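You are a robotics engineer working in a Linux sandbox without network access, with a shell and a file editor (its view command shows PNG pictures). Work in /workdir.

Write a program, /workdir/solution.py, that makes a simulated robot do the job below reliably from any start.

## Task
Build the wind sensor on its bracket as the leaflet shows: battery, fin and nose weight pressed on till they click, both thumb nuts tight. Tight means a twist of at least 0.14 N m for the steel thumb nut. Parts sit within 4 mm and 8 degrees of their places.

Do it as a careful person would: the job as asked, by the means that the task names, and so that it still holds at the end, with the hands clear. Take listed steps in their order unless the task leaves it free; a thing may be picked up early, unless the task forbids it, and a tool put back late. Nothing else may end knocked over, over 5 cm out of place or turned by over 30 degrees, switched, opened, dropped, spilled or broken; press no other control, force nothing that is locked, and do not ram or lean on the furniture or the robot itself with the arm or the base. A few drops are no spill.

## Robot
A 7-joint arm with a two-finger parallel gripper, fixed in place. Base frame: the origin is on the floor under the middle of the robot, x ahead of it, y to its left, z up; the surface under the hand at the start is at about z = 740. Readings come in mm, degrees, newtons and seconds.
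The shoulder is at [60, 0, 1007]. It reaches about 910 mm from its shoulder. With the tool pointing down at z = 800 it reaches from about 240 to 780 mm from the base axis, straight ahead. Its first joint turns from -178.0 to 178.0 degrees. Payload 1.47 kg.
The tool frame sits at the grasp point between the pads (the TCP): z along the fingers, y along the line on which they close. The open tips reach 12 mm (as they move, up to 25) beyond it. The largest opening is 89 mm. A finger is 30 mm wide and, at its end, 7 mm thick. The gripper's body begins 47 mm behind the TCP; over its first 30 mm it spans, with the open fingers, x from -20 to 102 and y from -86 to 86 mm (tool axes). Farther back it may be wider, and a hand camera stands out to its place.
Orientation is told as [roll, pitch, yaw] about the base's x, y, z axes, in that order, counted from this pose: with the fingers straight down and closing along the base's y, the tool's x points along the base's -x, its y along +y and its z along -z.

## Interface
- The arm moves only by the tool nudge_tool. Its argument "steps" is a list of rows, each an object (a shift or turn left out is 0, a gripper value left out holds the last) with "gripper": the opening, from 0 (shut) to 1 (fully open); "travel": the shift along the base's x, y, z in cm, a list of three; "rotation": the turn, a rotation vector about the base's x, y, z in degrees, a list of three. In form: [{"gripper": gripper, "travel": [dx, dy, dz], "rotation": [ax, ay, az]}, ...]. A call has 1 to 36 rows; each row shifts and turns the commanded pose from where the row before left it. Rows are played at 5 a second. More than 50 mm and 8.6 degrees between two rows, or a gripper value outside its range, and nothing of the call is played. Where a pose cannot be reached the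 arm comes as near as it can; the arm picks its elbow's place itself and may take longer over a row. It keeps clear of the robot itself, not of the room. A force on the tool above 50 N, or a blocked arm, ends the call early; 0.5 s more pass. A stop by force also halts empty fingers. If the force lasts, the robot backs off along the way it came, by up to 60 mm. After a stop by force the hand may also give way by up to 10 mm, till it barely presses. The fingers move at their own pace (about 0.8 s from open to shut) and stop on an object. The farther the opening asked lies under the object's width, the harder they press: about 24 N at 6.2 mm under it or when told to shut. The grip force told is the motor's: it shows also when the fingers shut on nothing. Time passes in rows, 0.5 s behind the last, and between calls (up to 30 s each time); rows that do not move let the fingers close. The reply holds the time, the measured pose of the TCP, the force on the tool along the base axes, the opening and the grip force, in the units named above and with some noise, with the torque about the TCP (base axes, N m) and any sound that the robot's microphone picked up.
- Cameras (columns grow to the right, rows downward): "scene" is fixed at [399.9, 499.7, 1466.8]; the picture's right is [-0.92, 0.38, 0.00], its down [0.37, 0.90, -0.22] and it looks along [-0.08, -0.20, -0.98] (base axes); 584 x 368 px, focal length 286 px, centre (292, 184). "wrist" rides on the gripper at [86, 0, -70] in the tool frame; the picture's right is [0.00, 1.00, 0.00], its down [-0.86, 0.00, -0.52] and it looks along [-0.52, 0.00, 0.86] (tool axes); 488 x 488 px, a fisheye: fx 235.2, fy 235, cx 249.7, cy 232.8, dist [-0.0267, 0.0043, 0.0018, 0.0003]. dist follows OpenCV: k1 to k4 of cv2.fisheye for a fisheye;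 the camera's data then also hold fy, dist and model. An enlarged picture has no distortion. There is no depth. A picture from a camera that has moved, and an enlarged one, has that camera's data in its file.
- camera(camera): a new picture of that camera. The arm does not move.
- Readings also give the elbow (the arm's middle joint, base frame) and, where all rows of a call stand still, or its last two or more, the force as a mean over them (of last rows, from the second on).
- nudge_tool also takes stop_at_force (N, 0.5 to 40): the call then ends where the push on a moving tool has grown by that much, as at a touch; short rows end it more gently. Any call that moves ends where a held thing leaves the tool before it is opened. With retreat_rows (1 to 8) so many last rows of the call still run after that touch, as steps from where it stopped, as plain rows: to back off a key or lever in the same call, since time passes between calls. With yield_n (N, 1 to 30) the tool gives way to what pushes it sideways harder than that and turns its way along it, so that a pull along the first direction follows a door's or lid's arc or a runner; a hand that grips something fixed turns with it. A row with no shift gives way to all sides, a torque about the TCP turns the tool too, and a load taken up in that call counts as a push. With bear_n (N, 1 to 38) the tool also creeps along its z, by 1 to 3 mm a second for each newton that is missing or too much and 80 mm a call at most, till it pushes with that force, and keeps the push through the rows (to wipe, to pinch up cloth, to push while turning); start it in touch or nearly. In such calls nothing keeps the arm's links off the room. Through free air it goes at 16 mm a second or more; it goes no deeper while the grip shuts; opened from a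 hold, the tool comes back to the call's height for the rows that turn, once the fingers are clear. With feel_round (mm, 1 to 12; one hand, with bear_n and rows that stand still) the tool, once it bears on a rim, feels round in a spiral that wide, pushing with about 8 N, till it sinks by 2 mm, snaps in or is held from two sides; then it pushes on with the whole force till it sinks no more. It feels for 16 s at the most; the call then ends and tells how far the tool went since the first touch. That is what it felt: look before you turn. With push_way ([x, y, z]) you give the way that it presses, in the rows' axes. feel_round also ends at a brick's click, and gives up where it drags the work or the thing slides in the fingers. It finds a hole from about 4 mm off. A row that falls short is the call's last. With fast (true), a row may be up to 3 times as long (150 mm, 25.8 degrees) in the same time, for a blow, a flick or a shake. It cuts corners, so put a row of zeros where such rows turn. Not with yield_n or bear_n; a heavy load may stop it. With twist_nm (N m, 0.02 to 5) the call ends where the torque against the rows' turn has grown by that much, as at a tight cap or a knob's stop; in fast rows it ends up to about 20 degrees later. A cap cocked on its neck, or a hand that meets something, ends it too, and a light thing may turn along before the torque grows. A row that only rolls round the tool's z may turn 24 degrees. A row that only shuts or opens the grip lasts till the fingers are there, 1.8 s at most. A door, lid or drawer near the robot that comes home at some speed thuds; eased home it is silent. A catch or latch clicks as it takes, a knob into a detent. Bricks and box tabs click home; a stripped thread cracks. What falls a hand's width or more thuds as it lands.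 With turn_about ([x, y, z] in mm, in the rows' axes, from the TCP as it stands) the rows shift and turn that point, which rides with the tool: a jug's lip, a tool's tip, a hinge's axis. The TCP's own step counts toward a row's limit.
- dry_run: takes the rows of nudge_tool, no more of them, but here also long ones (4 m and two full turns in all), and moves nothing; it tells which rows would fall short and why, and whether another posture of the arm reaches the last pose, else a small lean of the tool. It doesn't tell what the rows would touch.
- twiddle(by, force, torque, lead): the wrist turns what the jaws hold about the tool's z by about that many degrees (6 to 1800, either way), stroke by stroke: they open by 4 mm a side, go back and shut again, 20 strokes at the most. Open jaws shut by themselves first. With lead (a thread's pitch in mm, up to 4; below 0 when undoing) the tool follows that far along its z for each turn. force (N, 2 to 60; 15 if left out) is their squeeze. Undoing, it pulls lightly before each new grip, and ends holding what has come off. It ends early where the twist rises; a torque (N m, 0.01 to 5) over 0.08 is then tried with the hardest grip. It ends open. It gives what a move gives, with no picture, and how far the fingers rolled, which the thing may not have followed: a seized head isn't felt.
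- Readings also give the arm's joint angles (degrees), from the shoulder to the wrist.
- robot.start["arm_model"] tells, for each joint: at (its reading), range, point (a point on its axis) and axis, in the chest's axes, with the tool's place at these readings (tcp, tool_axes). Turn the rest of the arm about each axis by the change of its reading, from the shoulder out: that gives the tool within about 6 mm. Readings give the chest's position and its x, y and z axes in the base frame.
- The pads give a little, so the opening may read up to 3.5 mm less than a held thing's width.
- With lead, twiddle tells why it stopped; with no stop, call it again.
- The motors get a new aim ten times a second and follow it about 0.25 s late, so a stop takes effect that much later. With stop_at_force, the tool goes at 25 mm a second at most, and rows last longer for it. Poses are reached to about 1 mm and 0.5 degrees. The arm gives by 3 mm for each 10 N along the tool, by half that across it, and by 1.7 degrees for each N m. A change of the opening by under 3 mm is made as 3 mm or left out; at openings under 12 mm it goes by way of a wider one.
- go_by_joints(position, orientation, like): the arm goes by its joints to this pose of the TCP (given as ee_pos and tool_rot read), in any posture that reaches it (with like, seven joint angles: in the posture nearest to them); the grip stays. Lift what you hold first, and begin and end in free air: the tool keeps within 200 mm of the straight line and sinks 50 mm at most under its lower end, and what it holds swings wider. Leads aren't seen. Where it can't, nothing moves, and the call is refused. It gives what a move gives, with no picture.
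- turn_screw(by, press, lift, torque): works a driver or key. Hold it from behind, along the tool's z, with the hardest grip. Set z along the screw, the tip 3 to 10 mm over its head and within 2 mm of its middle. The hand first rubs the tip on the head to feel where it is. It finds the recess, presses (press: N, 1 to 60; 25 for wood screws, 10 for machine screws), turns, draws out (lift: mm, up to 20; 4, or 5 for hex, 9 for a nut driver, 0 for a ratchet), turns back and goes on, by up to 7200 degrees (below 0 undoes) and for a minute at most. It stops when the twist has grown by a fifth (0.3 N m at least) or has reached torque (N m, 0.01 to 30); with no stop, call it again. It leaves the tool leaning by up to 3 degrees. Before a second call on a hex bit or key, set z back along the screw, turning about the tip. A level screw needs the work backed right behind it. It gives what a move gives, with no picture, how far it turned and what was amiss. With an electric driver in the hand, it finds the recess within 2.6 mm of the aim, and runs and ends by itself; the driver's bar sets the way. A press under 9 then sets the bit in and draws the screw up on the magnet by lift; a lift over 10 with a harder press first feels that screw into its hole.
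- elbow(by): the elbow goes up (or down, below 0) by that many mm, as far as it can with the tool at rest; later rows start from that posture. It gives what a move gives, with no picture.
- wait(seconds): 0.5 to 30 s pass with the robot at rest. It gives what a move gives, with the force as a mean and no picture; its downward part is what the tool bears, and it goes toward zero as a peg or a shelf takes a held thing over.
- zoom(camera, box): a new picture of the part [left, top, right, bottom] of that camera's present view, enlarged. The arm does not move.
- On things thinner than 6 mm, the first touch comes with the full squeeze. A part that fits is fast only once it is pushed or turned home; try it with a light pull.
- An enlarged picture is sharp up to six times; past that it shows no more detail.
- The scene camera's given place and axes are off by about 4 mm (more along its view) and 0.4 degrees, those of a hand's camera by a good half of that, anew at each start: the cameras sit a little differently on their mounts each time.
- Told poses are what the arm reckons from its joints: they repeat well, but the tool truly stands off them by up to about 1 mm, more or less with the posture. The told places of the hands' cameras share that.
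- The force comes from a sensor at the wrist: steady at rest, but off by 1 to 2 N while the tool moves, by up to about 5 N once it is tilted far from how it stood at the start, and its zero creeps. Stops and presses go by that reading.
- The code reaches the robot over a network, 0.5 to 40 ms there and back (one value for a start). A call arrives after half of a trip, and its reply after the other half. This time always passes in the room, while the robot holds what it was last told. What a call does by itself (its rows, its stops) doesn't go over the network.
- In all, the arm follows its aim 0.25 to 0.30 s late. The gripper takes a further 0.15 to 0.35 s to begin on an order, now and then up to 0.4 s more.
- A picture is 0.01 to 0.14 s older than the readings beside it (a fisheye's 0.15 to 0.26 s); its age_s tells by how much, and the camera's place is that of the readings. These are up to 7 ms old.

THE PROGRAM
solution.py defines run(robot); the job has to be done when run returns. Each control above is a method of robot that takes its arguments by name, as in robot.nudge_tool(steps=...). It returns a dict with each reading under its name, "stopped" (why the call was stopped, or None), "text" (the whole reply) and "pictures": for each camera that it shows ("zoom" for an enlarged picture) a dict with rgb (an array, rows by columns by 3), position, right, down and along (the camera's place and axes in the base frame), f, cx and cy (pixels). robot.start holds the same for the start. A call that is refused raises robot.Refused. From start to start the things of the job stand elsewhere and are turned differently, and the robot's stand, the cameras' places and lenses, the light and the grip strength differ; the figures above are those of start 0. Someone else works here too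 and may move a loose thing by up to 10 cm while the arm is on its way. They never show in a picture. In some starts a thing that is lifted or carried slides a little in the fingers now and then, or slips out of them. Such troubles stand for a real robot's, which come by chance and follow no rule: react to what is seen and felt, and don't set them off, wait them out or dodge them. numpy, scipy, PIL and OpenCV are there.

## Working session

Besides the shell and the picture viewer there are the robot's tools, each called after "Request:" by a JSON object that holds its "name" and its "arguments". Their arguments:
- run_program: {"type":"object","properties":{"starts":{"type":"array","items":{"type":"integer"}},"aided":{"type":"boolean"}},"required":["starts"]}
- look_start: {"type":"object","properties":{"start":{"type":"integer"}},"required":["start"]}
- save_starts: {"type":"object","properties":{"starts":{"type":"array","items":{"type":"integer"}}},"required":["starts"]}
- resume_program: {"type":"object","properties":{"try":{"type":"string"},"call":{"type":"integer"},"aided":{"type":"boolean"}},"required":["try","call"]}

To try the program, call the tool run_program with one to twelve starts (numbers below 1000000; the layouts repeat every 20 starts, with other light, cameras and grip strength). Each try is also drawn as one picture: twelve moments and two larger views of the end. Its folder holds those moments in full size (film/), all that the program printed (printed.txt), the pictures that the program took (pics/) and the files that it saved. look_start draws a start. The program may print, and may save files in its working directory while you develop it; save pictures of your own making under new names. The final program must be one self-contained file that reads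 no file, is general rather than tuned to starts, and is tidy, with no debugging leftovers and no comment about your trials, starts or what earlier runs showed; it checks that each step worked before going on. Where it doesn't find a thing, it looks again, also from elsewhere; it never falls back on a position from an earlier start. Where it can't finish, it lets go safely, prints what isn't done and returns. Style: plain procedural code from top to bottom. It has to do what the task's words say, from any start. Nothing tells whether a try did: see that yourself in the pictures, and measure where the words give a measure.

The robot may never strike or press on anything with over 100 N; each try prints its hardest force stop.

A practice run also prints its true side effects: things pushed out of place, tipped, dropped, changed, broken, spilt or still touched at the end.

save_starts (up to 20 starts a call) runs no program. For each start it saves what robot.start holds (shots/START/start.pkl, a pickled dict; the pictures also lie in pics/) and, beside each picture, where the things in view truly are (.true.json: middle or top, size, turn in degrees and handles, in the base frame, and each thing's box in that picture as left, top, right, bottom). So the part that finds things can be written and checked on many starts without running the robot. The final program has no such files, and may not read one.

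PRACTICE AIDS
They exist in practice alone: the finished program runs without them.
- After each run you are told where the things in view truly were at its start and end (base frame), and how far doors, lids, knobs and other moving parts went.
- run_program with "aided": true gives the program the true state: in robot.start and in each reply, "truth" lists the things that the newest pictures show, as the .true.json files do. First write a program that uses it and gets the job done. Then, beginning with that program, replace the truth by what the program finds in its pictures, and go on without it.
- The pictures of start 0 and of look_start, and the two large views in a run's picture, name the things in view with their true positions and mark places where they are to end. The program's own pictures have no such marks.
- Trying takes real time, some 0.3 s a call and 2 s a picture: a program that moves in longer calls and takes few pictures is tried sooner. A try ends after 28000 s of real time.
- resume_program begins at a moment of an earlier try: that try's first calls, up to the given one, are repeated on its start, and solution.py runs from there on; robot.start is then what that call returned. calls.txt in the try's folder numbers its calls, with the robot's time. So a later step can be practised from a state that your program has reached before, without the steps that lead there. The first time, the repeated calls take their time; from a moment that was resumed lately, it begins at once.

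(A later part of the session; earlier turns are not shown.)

Request:
{"name": "run_program", "arguments": {"starts": [160,161,162,163,164,165,166,167,168,169,170,171], "aided": true}}

```text
start 160: the program ran to its end; ended at 1006 s after 535 calls; force stops 0; side effects: none; picture: runs/046_start160/film.png
truly, at the start (base frame, mm): bearing middle [510.0, 454.0, 751.0], turned 117.0 degrees; bearing middle [226.0, 513.0, 751.0], turned 125.0 degrees; rotor hub middle [455.0, 277.0, 754.0], turned -60.0 degrees; wind cup middle [151.0, 577.0, 748.0], turned 162.0 degrees; wind cup middle [407.0, 495.0, 748.0], turned 66.0 degrees; wind cup middle [621.0, 453.0, 748.0], turned -95.0 degrees; vane arm middle [658.0, 277.0, 754.0], turned -69.0 degrees; tail fin middle [776.0, 158.0, 787.0], turned -53.0 degrees; nose weight middle [857.0, 192.0, 751.0], turned 146.0 degrees; sensor battery middle [540.0, 229.0, 756.0], turned 139.0 degrees; steel thumb nut middle [287.0, 284.0, 748.0], turned -112.0 degrees; steel thumb nut middle [340.0, 366.0, 748.0], turned 37.0 degrees
truly, at the end (base frame, mm): bearing middle [615.0, 262.0, 831.0], turned 131.0 degrees; rotor hub middle [446.0, 432.0, 822.0], turned -166.0 degrees; wind cup middle [497.0, 422.0, 826.0], turned -16.0 degrees; wind cup middle [428.0, 481.0, 826.0], turned 104.0 degrees; wind cup middle [412.0, 392.0, 827.0], turned -136.0 degrees; vane arm middle [638.0, 238.0, 856.0], turned -45.0 degrees; tail fin middle [696.0, 179.0, 888.0], turned -46.0 degrees; nose weight middle [578.0, 299.0, 865.0], turned -135.0 degrees; sensor battery middle [530.0, 346.0, 798.0], turned 135.0 degrees; steel thumb nut middle [445.0, 431.0, 845.0], turned -97.0 degrees; steel thumb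 nut middle [615.0, 262.0, 879.0], turned -127.0 degrees; fin stand middle [772.0, 163.0, 748.0], turned -53.0 degrees
The wind sensor is built.

start 161: the program ran to its end; ended at 1249 s after 676 calls; force stops 0; side effects: none; picture: runs/046_start161/film.png
truly, at the start (base frame, mm): bearing middle [291.0, 398.0, 751.0], turned 106.0 degrees; bearing middle [290.0, 253.0, 751.0], turned -74.0 degrees; rotor hub middle [330.0, 70.0, 754.0], turned -73.0 degrees; wind cup middle [593.0, 557.0, 748.0], turned -51.0 degrees; wind cup middle [537.0, 310.0, 748.0], turned -47.0 degrees; wind cup middle [467.0, 486.0, 752.0], turned 170.0 degrees; vane arm middle [661.0, -220.0, 754.0], turned -88.0 degrees; tail fin middle [412.0, -236.0, 787.0], turned -124.0 degrees; nose weight middle [443.0, 39.0, 751.0], turned -14.0 degrees; sensor battery middle [525.0, -26.0, 756.0], turned -177.0 degrees; steel thumb nut middle [293.0, 299.0, 748.0], turned 88.0 degrees; steel thumb nut middle [469.0, -42.0, 748.0], turned 120.0 degrees; cup stand middle [421.0, 490.0, 752.0], turned -75.0 degrees
truly, at the end (base frame, mm): bearing middle [470.0, 0.0, 831.0], turned -165.0 degrees; rotor hub middle [470.0, 240.0, 822.0], turned 152.0 degrees; wind cup middle [418.0, 233.0, 826.0], turned -178.0 degrees; wind cup middle [501.0, 198.0, 826.0], turned -58.0 degrees; wind cup middle [490.0, 288.0, 827.0], turned 62.0 degrees; vane arm middle [469.0, -32.0, 856.0], turned -90.0 degrees; tail fin middle [469.0, -115.0, 888.0], turned -91.0 degrees; nose weight middle [470.0, 53.0, 865.0], turned -102.0 degrees; sensor battery middle [470.0, 120.0, 798.0], turned -90.0 degrees; steel thumb nut middle [470.0, 240.0, 845.0], turned 150.0 degrees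; steel thumb nut middle [470.0, 0.0, 879.0], turned -104.0 degrees; leaflet middle [731.0, 198.0, 873.0], turned -77.0 degrees; fin stand middle [415.0, -231.0, 748.0], turned -124.0 degrees
fit_part: stopped on the way (the held thing left the tool; the commanded pose is now the measured one)
The wind sensor is built.

start 162: the program ran to its end; ended at 919 s after 494 calls; force stops 0; side effects: none; picture: runs/046_start162/film.png
truly, at the start (base frame, mm): bearing middle [467.0, 510.0, 751.0], turned -71.0 degrees; bearing middle [362.0, 336.0, 751.0], turned -144.0 degrees; rotor hub middle [638.0, 372.0, 754.0], turned -62.0 degrees; wind cup middle [428.0, 440.0, 748.0], turned 11.0 degrees; wind cup middle [416.0, 644.0, 748.0], turned -64.0 degrees; wind cup middle [481.0, 252.0, 748.0], turned -131.0 degrees; vane arm middle [551.0, -28.0, 754.0], turned 85.0 degrees; tail fin middle [483.0, -83.0, 787.0], turned -71.0 degrees; nose weight middle [610.0, -52.0, 751.0], turned 68.0 degrees; sensor battery middle [633.0, 52.0, 756.0], turned -43.0 degrees; steel thumb nut middle [558.0, 398.0, 748.0], turned -62.0 degrees; steel thumb nut middle [502.0, 156.0, 748.0], turned -71.0 degrees; fin stand middle [481.0, -78.0, 748.0], turned -71.0 degrees
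truly, at the end (base frame, mm): bearing middle [570.0, 100.0, 831.0], turned -101.0 degrees; rotor hub middle [570.0, 340.0, 822.0], turned -88.0 degrees; wind cup middle [591.0, 388.0, 826.0], turned 62.0 degrees; wind cup middle [602.0, 299.0, 827.0], turned -58.0 degrees; wind cup middle [519.0, 333.0, 827.0], turned -179.0 degrees; vane arm middle [569.0, 67.0, 856.0], turned -91.0 degrees; tail fin middle [567.0, -16.0, 888.0], turned -92.0 degrees; nose weight middle [571.0, 152.0, 865.0], turned -137.0 degrees; sensor battery middle [570.0, 220.0, 798.0], turned 90.0 degrees; steel thumb nut middle [570.0, 100.0, 879.0], turned -151.0 degrees; steel thumb nut middle [570.0, 340.0, 845.0], turned -71.0 degrees; fin stand middle [481.0, -78.0, 748.0], turned -71.0 degrees; leaflet middle [850.0, 193.0, 873.0], turned -83.0 degrees
The wind sensor is built.

start 163: the program ran to its end; ended at 1249 s after 696 calls; force stops 0; side effects: none; picture: runs/046_start163/film.png
truly, at the start (base frame, mm): bearing middle [370.0, 345.0, 751.0], turned 10.0 degrees; bearing middle [580.0, 448.0, 751.0], turned 111.0 degrees; rotor hub middle [517.0, 244.0, 754.0], turned -16.0 degrees; wind cup middle [457.0, 306.0, 748.0], turned -150.0 degrees; wind cup middle [512.0, 521.0, 748.0], turned 127.0 degrees; wind cup middle [279.0, 668.0, 748.0], turned 43.0 degrees; vane arm middle [685.0, 34.0, 754.0], turned 94.0 degrees; nose weight middle [527.0, 378.0, 751.0], turned -81.0 degrees; sensor battery middle [305.0, 375.0, 756.0], turned 106.0 degrees; steel thumb nut middle [635.0, 167.0, 748.0], turned -47.0 degrees; steel thumb nut middle [717.0, 279.0, 748.0], turned 99.0 degrees
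truly, at the end (base frame, mm): bearing middle [721.0, 226.0, 831.0], turned 65.0 degrees; rotor hub middle [552.0, 396.0, 822.0], turned -167.0 degrees; wind cup middle [518.0, 356.0, 827.0], turned -137.0 degrees; wind cup middle [534.0, 445.0, 827.0], turned 104.0 degrees; wind cup middle [603.0, 386.0, 826.0], turned -17.0 degrees; vane arm middle [744.0, 203.0, 856.0], turned -45.0 degrees; tail fin middle [803.0, 144.0, 888.0], turned -46.0 degrees; nose weight middle [684.0, 263.0, 865.0], turned 59.0 degrees; sensor battery middle [636.0, 311.0, 798.0], turned -45.0 degrees; steel thumb nut middle [552.0, 396.0, 845.0], turned 88.0 degrees; steel thumb nut middle [721.0, 226.0, 879.0], turned -179.0 degrees
fit_part: stopped on the way (the held thing left the tool; the commanded pose is now the measured one)
fit_part: the nut 2 sits too awkwardly in the hand
fit_part: stopped on the way (stopped in row 3: the held thing left the tool; the commanded pose is now the measured one)
The wind sensor is built.

start 164: the program ran to its end; ended at 1119 s after 605 calls; force stops 0; side effects: none; picture: runs/046_start164/film.png
truly, at the start (base frame, mm): bearing middle [356.0, -281.0, 751.0], turned 160.0 degrees; bearing middle [438.0, -290.0, 751.0], turned 32.0 degrees; rotor hub middle [646.0, -65.0, 754.0], turned 63.0 degrees; wind cup middle [386.0, 354.0, 748.0], turned 63.0 degrees; wind cup middle [494.0, 17.0, 748.0], turned 41.0 degrees; wind cup middle [363.0, -112.0, 748.0], turned 145.0 degrees; vane arm middle [441.0, -513.0, 754.0], turned -111.0 degrees; tail fin middle [610.0, -459.0, 787.0], turned -77.0 degrees; nose weight middle [543.0, -546.0, 751.0], turned 20.0 degrees; sensor battery middle [603.0, -189.0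, 756.0], turned -137.0 degrees; steel thumb nut middle [591.0, -244.0, 748.0], turned 163.0 degrees; steel thumb nut middle [342.0, 154.0, 748.0], turned -76.0 degrees
truly, at the end (base frame, mm): bearing middle [520.0, -300.0, 831.0], turned -140.0 degrees; rotor hub middle [520.0, -60.0, 822.0], turned -92.0 degrees; wind cup middle [543.0, -14.0, 827.0], turned 59.0 degrees; wind cup middle [549.0, -104.0, 826.0], turned -62.0 degrees; wind cup middle [468.0, -64.0, 826.0], turned 178.0 degrees; vane arm middle [520.0, -333.0, 856.0], turned -90.0 degrees; tail fin middle [520.0, -416.0, 888.0], turned -91.0 degrees; nose weight middle [520.0, -248.0, 865.0], turned 19.0 degrees; sensor battery middle [520.0, -180.0, 798.0], turned -90.0 degrees; steel thumb nut middle [520.0, -60.0, 845.0], turned -137.0 degrees; steel thumb nut middle [520.0, -300.0, 879.0], turned -136.0 degrees; fin stand middle [609.0, -453.0, 748.0], turned -77.0 degrees
fit_part: the vane is no longer where it was
The wind sensor is built.

start 165: the program ran to its end; ended at 1437 s after 820 calls; force stops 0; side effects: none; picture: runs/046_start165/film.png
truly, at the start (base frame, mm): bearing middle [508.0, 503.0, 751.0], turned 29.0 degrees; bearing middle [578.0, 555.0, 751.0], turned -51.0 degrees; rotor hub middle [224.0, 526.0, 754.0], turned 145.0 degrees; wind cup middle [402.0, 307.0, 748.0], turned 174.0 degrees; wind cup middle [455.0, 656.0, 748.0], turned 111.0 degrees; wind cup middle [451.0, 378.0, 748.0], turned 144.0 degrees; vane arm middle [651.0, 241.0, 754.0], turned 59.0 degrees; tail fin middle [911.0, 210.0, 787.0], turned -42.0 degrees; nose weight middle [559.0, 96.0, 751.0], turned 62.0 degrees; sensor battery middle [655.0, 72.0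, 756.0], turned -148.0 degrees; steel thumb nut middle [532.0, 167.0, 748.0], turned 5.0 degrees; steel thumb nut middle [578.0, 276.0, 748.0], turned 48.0 degrees; cup stand middle [359.0, 571.0, 752.0], turned -45.0 degrees
truly, at the end (base frame, mm): bearing middle [686.0, 262.0, 831.0], turned -65.0 degrees; rotor hub middle [516.0, 432.0, 822.0], turned -166.0 degrees; wind cup middle [483.0, 392.0, 827.0], turned -136.0 degrees; wind cup middle [567.0, 422.0, 827.0], turned -16.0 degrees; wind cup middle [499.0, 481.0, 826.0], turned 104.0 degrees; vane arm middle [709.0, 238.0, 856.0], turned -45.0 degrees; tail fin middle [768.0, 179.0, 888.0], turned -46.0 degrees; nose weight middle [650.0, 298.0, 865.0], turned 77.0 degrees; sensor battery middle [601.0, 347.0, 798.0], turned -45.0 degrees; steel thumb nut middle [686.0, 262.0, 879.0], turned 19.0 degrees; steel thumb nut middle [516.0, 431.0, 845.0], turned 63.0 degrees
fit_part: stopped on the way (stopped in row 3: the held thing left the tool; the commanded pose is now the measured one)
fit_part: the fin doesn't go in
fit_part: the fin doesn't go in
The wind sensor is built.

start 166: the program ran to its end; ended at 1097 s after 556 calls; force stops 0; side effects: none; picture: runs/046_start166/film.png
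truly, at the start (base frame, mm): bearing middle [420.0, 144.0, 751.0], turned 45.0 degrees; bearing middle [816.0, 255.0, 751.0], turned 48.0 degrees; rotor hub middle [657.0, 303.0, 754.0], turned -90.0 degrees; wind cup middle [394.0, 256.0, 748.0], turned 107.0 degrees; wind cup middle [453.0, 337.0, 748.0], turned 131.0 degrees; wind cup middle [508.0, 384.0, 748.0], turned 92.0 degrees; vane arm middle [624.0, -270.0, 754.0], turned -1.0 degrees; tail fin middle [632.0, -113.0, 787.0], turned -80.0 degrees; nose weight middle [497.0, 44.0, 751.0], turned 172.0 degrees; sensor battery middle [570.0, 278.0, 756.0], turned 177.0 degrees; steel thumb nut middle [757.0, 198.0, 748.0], turned 6.0 degrees; steel thumb nut middle [786.0, 26.0, 748.0], turned -133.0 degrees; cup stand middle [608.0, 500.0, 752.0], turned -90.0 degrees
truly, at the end (base frame, mm): bearing middle [620.0, 50.0, 831.0], turned 17.0 degrees; rotor hub middle [620.0, 291.0, 822.0], turned -92.0 degrees; wind cup middle [649.0, 248.0, 827.0], turned -61.0 degrees; wind cup middle [643.0, 338.0, 826.0], turned 58.0 degrees; wind cup middle [567.0, 287.0, 826.0], turned 178.0 degrees; vane arm middle [619.0, 18.0, 856.0], turned -91.0 degrees; tail fin middle [617.0, -65.0, 888.0], turned -93.0 degrees; nose weight middle [621.0, 103.0, 865.0], turned -155.0 degrees; sensor battery middle [620.0, 170.0, 798.0], turned -89.0 degrees; steel thumb nut middle [620.0, 290.0, 845.0], turned -46.0 degrees; steel thumb nut middle [620.0, 50.0, 879.0], turned -163.0 degrees; fin stand middle [631.0, -107.0, 748.0], turned -80.0 degrees
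fit_part: stopped on the way (stopped in row 3: the held thing left the tool; the commanded pose is now the measured one)
fit_part: stopped on the way (stopped in row 3: the held thing left the tool; the commanded pose is now the measured one)
The wind sensor is built.

start 167: the program ran to its end; ended at 1086 s after 586 calls; force stops 0; side effects: none; picture: runs/046_start167/film.png
truly, at the start (base frame, mm): bearing middle [638.0, -22.0, 751.0], turned -38.0 degrees; bearing middle [615.0, -85.0, 751.0], turned -113.0 degrees; rotor hub middle [223.0, 352.0, 754.0], turned 74.0 degrees; wind cup middle [443.0, 342.0, 748.0], turned 45.0 degrees; wind cup middle [652.0, 296.0, 748.0], turned -45.0 degrees; wind cup middle [473.0, 469.0, 748.0], turned 34.0 degrees; vane arm middle [515.0, 118.0, 754.0], turned 1.0 degrees; tail fin middle [868.0, 59.0, 787.0], turned -75.0 degrees; nose weight middle [694.0, -28.0, 751.0], turned -142.0 degrees; sensor battery middle [575.0, 346.0, 756.0], turned -76.0 degrees; steel thumb nut middle [632.0, 365.0, 748.0], turned 68.0 degrees; steel thumb nut middle [673.0, 195.0, 748.0], turned 148.0 degrees
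truly, at the end (base frame, mm): bearing middle [686.0, 121.0, 831.0], turned -24.0 degrees; rotor hub middle [516.0, 290.0, 822.0], turned 75.0 degrees; wind cup middle [497.0, 339.0, 826.0], turned 105.0 degrees; wind cup middle [567.0, 282.0, 827.0], turned -15.0 degrees; wind cup middle [483.0, 250.0, 827.0], turned -135.0 degrees; vane arm middle [709.0, 97.0, 856.0], turned -45.0 degrees; tail fin middle [768.0, 39.0, 888.0], turned -46.0 degrees; nose weight middle [649.0, 157.0, 865.0], turned -121.0 degrees; sensor battery middle [601.0, 205.0, 798.0], turned -45.0 degrees; steel thumb nut middle [516.0, 290.0, 845.0], turned 59.0 degrees; steel thumb nut middle [686.0, 120.0, 879.0], turned 107.0 degrees
fit_part: the hub is no longer where it was
The wind sensor is built.

start 168: the program ran to its end; ended at 1400 s after 775 calls; force stops 0; side effects: none; picture: runs/046_start168/film.png
truly, at the start (base frame, mm): bearing middle [348.0, 383.0, 751.0], turned 74.0 degrees; bearing middle [564.0, 141.0, 751.0], turned -10.0 degrees; rotor hub middle [197.0, 554.0, 754.0], turned -64.0 degrees; wind cup middle [291.0, 541.0, 748.0], turned 155.0 degrees; wind cup middle [453.0, 575.0, 752.0], turned 169.0 degrees; wind cup middle [533.0, 529.0, 748.0], turned 54.0 degrees; vane arm middle [703.0, 178.0, 754.0], turned -49.0 degrees; tail fin middle [810.0, 256.0, 787.0], turned -52.0 degrees; nose weight middle [855.0, 93.0, 751.0], turned -98.0 degrees; sensor battery middle [479.0, 386.0, 756.0], turned -82.0 degrees; steel thumb nut middle [339.0, 452.0, 748.0], turned 63.0 degrees; steel thumb nut middle [226.0, 410.0, 748.0], turned 25.0 degrees; cup stand middle [419.0, 561.0, 752.0], turned -39.0 degrees
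truly, at the end (base frame, mm): bearing middle [651.0, 297.0, 831.0], turned 12.0 degrees; rotor hub middle [481.0, 467.0, 822.0], turned -167.0 degrees; wind cup middle [464.0, 517.0, 826.0], turned 103.0 degrees; wind cup middle [532.0, 457.0, 827.0], turned -17.0 degrees; wind cup middle [447.0, 428.0, 827.0], turned -137.0 degrees; vane arm middle [673.0, 273.0, 856.0], turned -47.0 degrees; tail fin middle [729.0, 213.0, 888.0], turned -48.0 degrees; nose weight middle [615.0, 335.0, 865.0], turned -123.0 degrees; sensor battery middle [566.0, 382.0, 798.0], turned -45.0 degrees; steel thumb nut middle [651.0, 297.0, 879.0], turned 18.0 degrees; steel thumb nut middle [481.0, 467.0, 845.0], turned 41.0 degrees
fit_part: the fingers missed the cup 1
fit_part: stopped on the way (the held thing left the tool; the commanded pose is now the measured one)
fit_part: stopped on the way (the held thing left the tool; the commanded pose is now the measured one)
fit_part: stopped on the way (stopped in row 5: the held thing left the tool; the commanded pose is now the measured one)
fit_part: the nose is no longer where it was
The wind sensor is built.

start 169: the program ran to its end; ended at 1159 s after 618 calls; force stops 0; side effects: none; picture: runs/046_start169/film.png
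truly, at the start (base frame, mm): bearing middle [609.0, -12.0, 751.0], turned 75.0 degrees; bearing middle [602.0, 56.0, 751.0], turned -148.0 degrees; rotor hub middle [479.0, 233.0, 754.0], turned -127.0 degrees; wind cup middle [432.0, 393.0, 752.0], turned 123.0 degrees; wind cup middle [544.0, 387.0, 748.0], turned 92.0 degrees; wind cup middle [345.0, 312.0, 748.0], turned -112.0 degrees; vane arm middle [529.0, 163.0, 754.0], turned 44.0 degrees; tail fin middle [931.0, 132.0, 787.0], turned -10.0 degrees; nose weight middle [664.0, 113.0, 751.0], turned 172.0 degrees; sensor battery middle [636.0, 263.0, 756.0], turned -149.0 degrees; steel thumb nut middle [802.0, 113.0, 748.0], turned 162.0 degrees; steel thumb nut middle [717.0, 274.0, 748.0], turned -114.0 degrees; cup stand middle [364.0, 432.0, 752.0], turned -46.0 degrees
truly, at the end (base frame, mm): bearing middle [722.0, 85.0, 831.0], turned 90.0 degrees; rotor hub middle [552.0, 255.0, 822.0], turned -165.0 degrees; wind cup middle [519.0, 215.0, 827.0], turned -135.0 degrees; wind cup middle [533.0, 304.0, 826.0], turned 105.0 degrees; wind cup middle [603.0, 246.0, 826.0], turned -15.0 degrees; vane arm middle [744.0, 62.0, 856.0], turned -45.0 degrees; tail fin middle [803.0, 2.0, 888.0], turned -46.0 degrees; nose weight middle [685.0, 122.0, 865.0], turned -57.0 degrees; sensor battery middle [636.0, 170.0, 798.0], turned -45.0 degrees; steel thumb nut middle [721.0, 85.0, 879.0], turned -179.0 degrees; steel thumb nut middle [552.0, 255.0, 845.0], turned -37.0 degrees
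fit_part: there is no way to take the cup 1
The wind sensor is built.

start 170: the program ran to its end; ended at 1299 s after 750 calls; force stops 0; side effects: none; picture: runs/046_start170/film.png
truly, at the start (base frame, mm): bearing middle [566.0, 268.0, 751.0], turned 127.0 degrees; bearing middle [557.0, 408.0, 751.0], turned -116.0 degrees; rotor hub middle [236.0, 516.0, 754.0], turned -62.0 degrees; wind cup middle [309.0, 442.0, 748.0], turned 103.0 degrees; wind cup middle [670.0, 370.0, 748.0], turned -121.0 degrees; wind cup middle [571.0, 501.0, 748.0], turned 105.0 degrees; vane arm middle [742.0, -3.0, 754.0], turned 159.0 degrees; tail fin middle [931.0, 50.0, 787.0], turned -65.0 degrees; nose weight middle [750.0, 128.0, 751.0], turned -70.0 degrees; sensor battery middle [426.0, 319.0, 756.0], turned -160.0 degrees; steel thumb nut middle [531.0, 196.0, 748.0], turned 132.0 degrees; steel thumb nut middle [792.0, 165.0, 748.0], turned -101.0 degrees; cup stand middle [430.0, 501.0, 752.0], turned -45.0 degrees
truly, at the end (base frame, mm): bearing middle [757.0, 191.0, 831.0], turned -96.0 degrees; rotor hub middle [587.0, 361.0, 822.0], turned -46.0 degrees; wind cup middle [553.0, 321.0, 827.0], turned -136.0 degrees; wind cup middle [570.0, 410.0, 826.0], turned 104.0 degrees; wind cup middle [638.0, 352.0, 827.0], turned -16.0 degrees; vane arm middle [780.0, 167.0, 856.0], turned -45.0 degrees; tail fin middle [838.0, 108.0, 888.0], turned -45.0 degrees; nose weight middle [720.0, 227.0, 865.0], turned -107.0 degrees; sensor battery middle [672.0, 276.0, 798.0], turned 135.0 degrees; steel thumb nut middle [587.0, 361.0, 845.0], turned -91.0 degrees; steel thumb nut middle [757.0, 191.0, 879.0], turned 94.0 degrees
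fit_part: the bearing 2 is no longer where it was
fit_part: the cup 2 sits too awkwardly in the hand
fit_part: stopped on the way (the held thing left the tool; the commanded pose is now the measured one)
The wind sensor is built.

start 171: the program ran to its end; ended at 499 s after 330 calls; force stops 0; side effects: none; picture: runs/046_start171/film.png
truly, at the start (base frame, mm): bearing middle [156.0, 615.0, 751.0], turned 45.0 degrees; bearing middle [-180.0, 635.0, 751.0], turned -14.0 degrees; rotor hub middle [-270.0, 353.0, 754.0], turned -46.0 degrees; wind cup middle [67.0, 640.0, 748.0], turned -13.0 degrees; wind cup middle [-27.0, 488.0, 748.0], turned -95.0 degrees; wind cup middle [65.0, 473.0, 749.0], turned 177.0 degrees; vane arm middle [294.0, 426.0, 754.0], turned 85.0 degrees; tail fin middle [442.0, 654.0, 787.0], turned 5.0 degrees; nose weight middle [243.0, 571.0, 751.0], turned 177.0 degrees; sensor battery middle [257.0, 653.0, 756.0], turned 150.0 degrees; steel thumb nut middle [9.0, 393.0, 748.0], turned 37.0 degrees; steel thumb nut middle [190.0, 390.0, 748.0], turned 132.0 degrees; cup stand middle [-200.0, 508.0, 752.0], turned 0.0 degrees
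truly, at the end (base frame, mm): bearing middle [10.0, 520.0, 797.0], turned 75.0 degrees; bearing middle [250.0, 520.0, 831.0], turned 16.0 degrees; rotor hub middle [-367.0, 374.0, 754.0], turned -44.0 degrees; wind cup middle [67.0, 640.0, 748.0], turned -13.0 degrees; wind cup middle [383.0, 404.0, 748.0], turned -120.0 degrees; wind cup middle [478.0, 397.0, 748.0], turned 60.0 degrees; vane arm middle [294.0, 426.0, 754.0], turned 85.0 degrees; tail fin middle [442.0, 654.0, 787.0], turned 5.0 degrees; nose weight middle [243.0, 571.0, 751.0], turned 177.0 degrees; sensor battery middle [130.0, 520.0, 798.0], turned -180.0 degrees; steel thumb nut middle [9.0, 393.0, 748.0], turned 37.0 degrees; steel thumb nut middle [190.0, 390.0, 748.0], turned 132.0 degrees; cup stand middle [-200.0, 508.0, 752.0], turned 0.0 degrees
fit_part: the fingers missed the hub
fit_part: the fingers missed the hub
fit_part: the fingers missed the hub
fit_part: the fingers missed the hub
fit_part: the fingers missed the hub
fit_part: the fingers missed the hub
fit_part: the fingers missed the hub
fit_part: the fingers missed the hub
fit_part: the fingers missed the hub
fit_part: the fingers missed the hub
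fit_part: the fingers missed the hub
fit_part: the fingers missed the hub
Given up: the fingers missed the hub. Not done: hub, cup, cup, cup, vane, nut, nut, nose, fin.
```

```bash
cd /workdir/dev; cat lg.sh raw.sh; W=200 ./lg.sh 046 171 | tail -90
```

```text
#!/bin/bash
# lg.sh RUN START [from-pattern] : compact notes of a run
grep '^#' /workdir/runs/$1_start$2/log.txt | sed 's/^# //; s/  */ /g; s/\[ /[/g; s/support //' | cut -c1-${W:-130}
#!/bin/bash
# raw.sh RUN START FROM TO : calls in short form
awk -v a=$3 -v b=$4 '$1 ~ /^[0-9]+$/ {n=$1} n>=a && n<=b' /workdir/runs/$1_start$2/log.txt | grep -vE '^[0-9]+ (wait|zoom)' | sed -E "s/nudge_tool //; s/real [0-9]+ //; s/'steps': //; s/'//g; s/  */ /g; s/\[ /[/g; s/support //; s/, /,/g; s/push_way: \[0,0,-1\]//; s/\{\}//; s/like: \[[^]]*\]//; s/ t [0-9.]+ / /" | cut -c1-${W:-230}
pick_out battery 26 1 0.79 0.84 156 18 [257.43 652.65 739.99] [0. 0. 1.]
pick_out nose 27 1 0.79 0.98 78 1 [243.83 569.76 739.99] [0. 0. 1.]
pick_out nut 28 1 0.51 0.26 138 1 [294.23 385.09 739.97] [0. 0. 1.]
pick_out nut 29 1 0.45 0.93 138 1 [8.71 393.19 740.17] [0. 0. 1.]
pick_out nut 30 1 0.43 0.24 115 1 [294.58 477.4 740.01] [0. 0. 1.]
pick_out nut 31 1 0.48 0.26 138 1 [289.02 414.3 739.96] [0. 0. 1.]
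pick_out bearing 32 1 0.88 0.34 189 1 [183.13 398.13 739.97] [0. 0. 1.]
pick_out bearing 33 1 0.74 0.27 188 1 [295.22 388.89 740.06] [0. 0. 1.]
pick_out bearing 34 1 0.67 0.98 188 1 [156.7 614.72 740.11] [0. 0. 1.]
pick_out bearing 35 1 0.64 0.93 189 1 [-178.9 635.22 740.19] [0. 0. 1.]
pick_out nut 37 1 0.45 0.93 138 1 [189.81 389.88 740.15] [0. 0. 1.]
pick_out vane 39 1 0.68 0.86 448 14 [291.66 392.97 739.66] [0. 0. 1.]
measure fin 40 [-0.77 1.38 0.07 0. 0. -0.67] 0.83 411
checkpoint 0 64
aside cup 1 6.481880405558665 4.5 [0. 0. 0.] [466.26 364.13 748.61] 89.99999999999999
measure cup 1 42 [-0.2 -0.68 0.13 -4.76 -0.11 -1.07] 0.90 264
measure cup 1 43 [-0.25 -0.33 1.29 -0.74 0.24 0.47] 0.92 185
measure cup 1 44 [-0.25 0.16 0.24 0.12 -0.02 0.26] 0.88 185
measure cup 1 45 [0.87 0.81 -1.47 -0.08 -0.65 -0.82] 0.94 261
aside cup 3 1.070639470860229 1.0 [0. 0. 0.] [393.74 435.87 748.61] 89.99999999999999
measure cup 3 46 [0.75 -0.24 -0.29 -0.24 -0.9 -1.48] 0.95 324
measure cup 3 47 [0.09 -0.34 0.08 -0.86 0.5 -0.44] 0.92 322
measure cup 3 48 [-0.05 -0.24 -0.09 0.05 -0.07 0.15] 0.94 322
measure cup 3 49 [-0.38 0.07 0.02 0.12 0.03 -0.31] 0.99 324
plan battery 4.924895083754734 1.0 0 [0. 0. 0.]
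measure battery 50 [0.72 -0.53 0.31 0. 0. 0.27] 0.93 125
measure battery 51 [-0.22 0.98 -0.44 1.17 0.11 -0.14] 0.99 81
measure battery 52 [0.04 -0.15 0.01 -0.12 0.12 0.08] 0.99 80
measure bracket 53 [0.07 -0.29 0.06 0. 0. -0. ] 0.78 145
measure battery 54 [-0.04 -0.07 0.13 0.01 -0.03 -0.01] 1.00 81
felt [0.1 0.25 9.93 0.05 0.01 0.24] [-0.7 -2. 0.3]
measure battery 55 [0.2 -0.03 0.11 0.74 0.03 0.25] 1.00 92
sits battery [-0.2 0.03 0.11] 0.7446984425044115
checkpoint 1 136
plan bearing 1 2.422549760564466 0.0 0 [0. 0. 0.]
measure bearing 1 56 [-0.3 0.13 0.11 0. 0. -0. ] 1.00 187
measure bearing 1 57 [0.12 0.43 0.13 -0.02 -0.16 -0.01] 0.95 158
measure bearing 1 58 [-0.1 -0.05 -0.1 -0.02 0.04 -0. ] 0.97 158
measure bracket 59 [-0.37 -0.12 0.15 0. 0. -0. ] 0.99 214
measure bearing 1 60 [-0.01 -0.01 -0.04 -0.01 -0.01 0. ] 0.97 158
felt [0.3 0.42 -0.01 -0.02 0.01 -0.1 ] [0.3 -1. 2.5]
measure bearing 1 61 [0.56 0.15 0.35 -0.16 0.07 -0. ] 1.00 127
sits bearing 1 [0.41 0.41 0.35] 0.1736145946352947
checkpoint 2 162
plan bearing 2 2.457944197304316 0.0 0 [0. 0. 0.]
measure bearing 2 62 [-0.68 -0.59 0.1 0. 0. 0. ] 1.00 187
measure bearing 2 63 [-0.01 0.05 0.16 0.05 -0.07 -0. ] 0.96 166
measure bearing 2 64 [-0.06 0.02 -0.02 0.07 0.07 -0. ] 0.91 166
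measure bracket 65 [0.16 0.75 -0.06 0. 0. -0. ] 0.99 267
measure bearing 2 66 [0.02 -0.01 -0.01 -0.02 -0.04 0. ] 0.90 166
felt [0.29 -0.12 0.27 0.03 0.17 0.21] [-0.3 -0.2 1.8]
measure bearing 2 67 [0.24 -0.18 0.28 0.06 -0.05 -0. ] 1.00 123
sits bearing 2 [0.3 -0.04 0.28] 0.07652094301968403
checkpoint 3 188
aside hub 17.67407726984481 12.0 [0. 0. 0.] [200.04 659.82 741. ] 8.537736462515939e-07
measure hub 68 [7.58 -2.82 -0. 0. 0. 11.84] 0.03 416
TROUBLE the fingers missed the hub
aside hub 17.99786526346474 12.0 [0. 0. 0.] [479.95 519.82 741. ] 0.0
measure hub 69 [0.15 -0.05 -0.01 0. 0. 0.31] 0.02 406
TROUBLE the fingers missed the hub
aside hub 18.26553147915855 12.0 [0. 0. 0.] [480.14 520.13 741. ] 0.0
measure hub 70 [-5.51 -8.74 0. 0. 0. 77.93] 0.05 375
TROUBLE the fingers missed the hub
aside hub 18.309030615958964 12.0 [0. 0. 0.] [480.14 520.13 741. ] 0.0
measure hub 71 [-0.18 -0.48 -0.02 0. 0. -0.1 ] 0.02 390
TROUBLE the fingers missed the hub
aside hub 18.630256122309028 12.0 [0. 0. 0.] [480.14 520.13 741. ] 0.0
measure hub 72 [0.47 -0.24 -0.02 0. 0. -0.14] 0.02 381
TROUBLE the fingers missed the hub
aside hub 18.590558573730238 12.0 [0. 0. 0.] [199.95 659.82 741. ] 0.0
measure hub 73 [-6.01 -9.61 -0.01 0. 0. 113.76] 0.05 371
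TROUBLE the fingers missed the hub
aside hub 19.418831901518978 7.0 [0. 0. 0.] [480.14 520.13 741. ] 0.0
measure hub 74 [0.04 -0.43 -0. 0. 0. 0.01] 0.02 386
TROUBLE the fingers missed the hub
aside hub 19.326637662529414 12.0 [0. 0. 0.] [479.86 519.87 741. ] 0.0
measure hub 75 [-4.43 -9.94 -0.03 0. 0. -4.63] 0.03 368
TROUBLE the fingers missed the hub
aside hub 19.601961690416573 8.0 [0. 0. 0.] [199.96 660.18 741. ] 0.0
measure hub 76 [0.19 -0.74 -0.01 0. 0. -0.36] 0.03 400
TROUBLE the fingers missed the hub
aside hub 19.67407726984481 12.0 [0. 0. 0.] [200.04 659.82 741. ] 8.537736462515939e-07
measure hub 77 [-5.56 -9.11 -0.02 0. 0. 179.64] 0.04 381
TROUBLE the fingers missed the hub
aside hub 20.019086158038775 8.0 [0. 0. 0.] [480.05 520.18 741. ] 0.0
measure hub 78 [-0.11 -0.1 0.01 0. 0. 0.23] 0.03 401
TROUBLE the fingers missed the hub
aside hub 19.99786526346474 12.0 [0. 0. 0.] [479.95 519.82 741. ] 0.0
measure hub 79 [-0.1 -0.18 0. 0. 0. 0.14] 0.02 409
TROUBLE the fingers missed the hub
```

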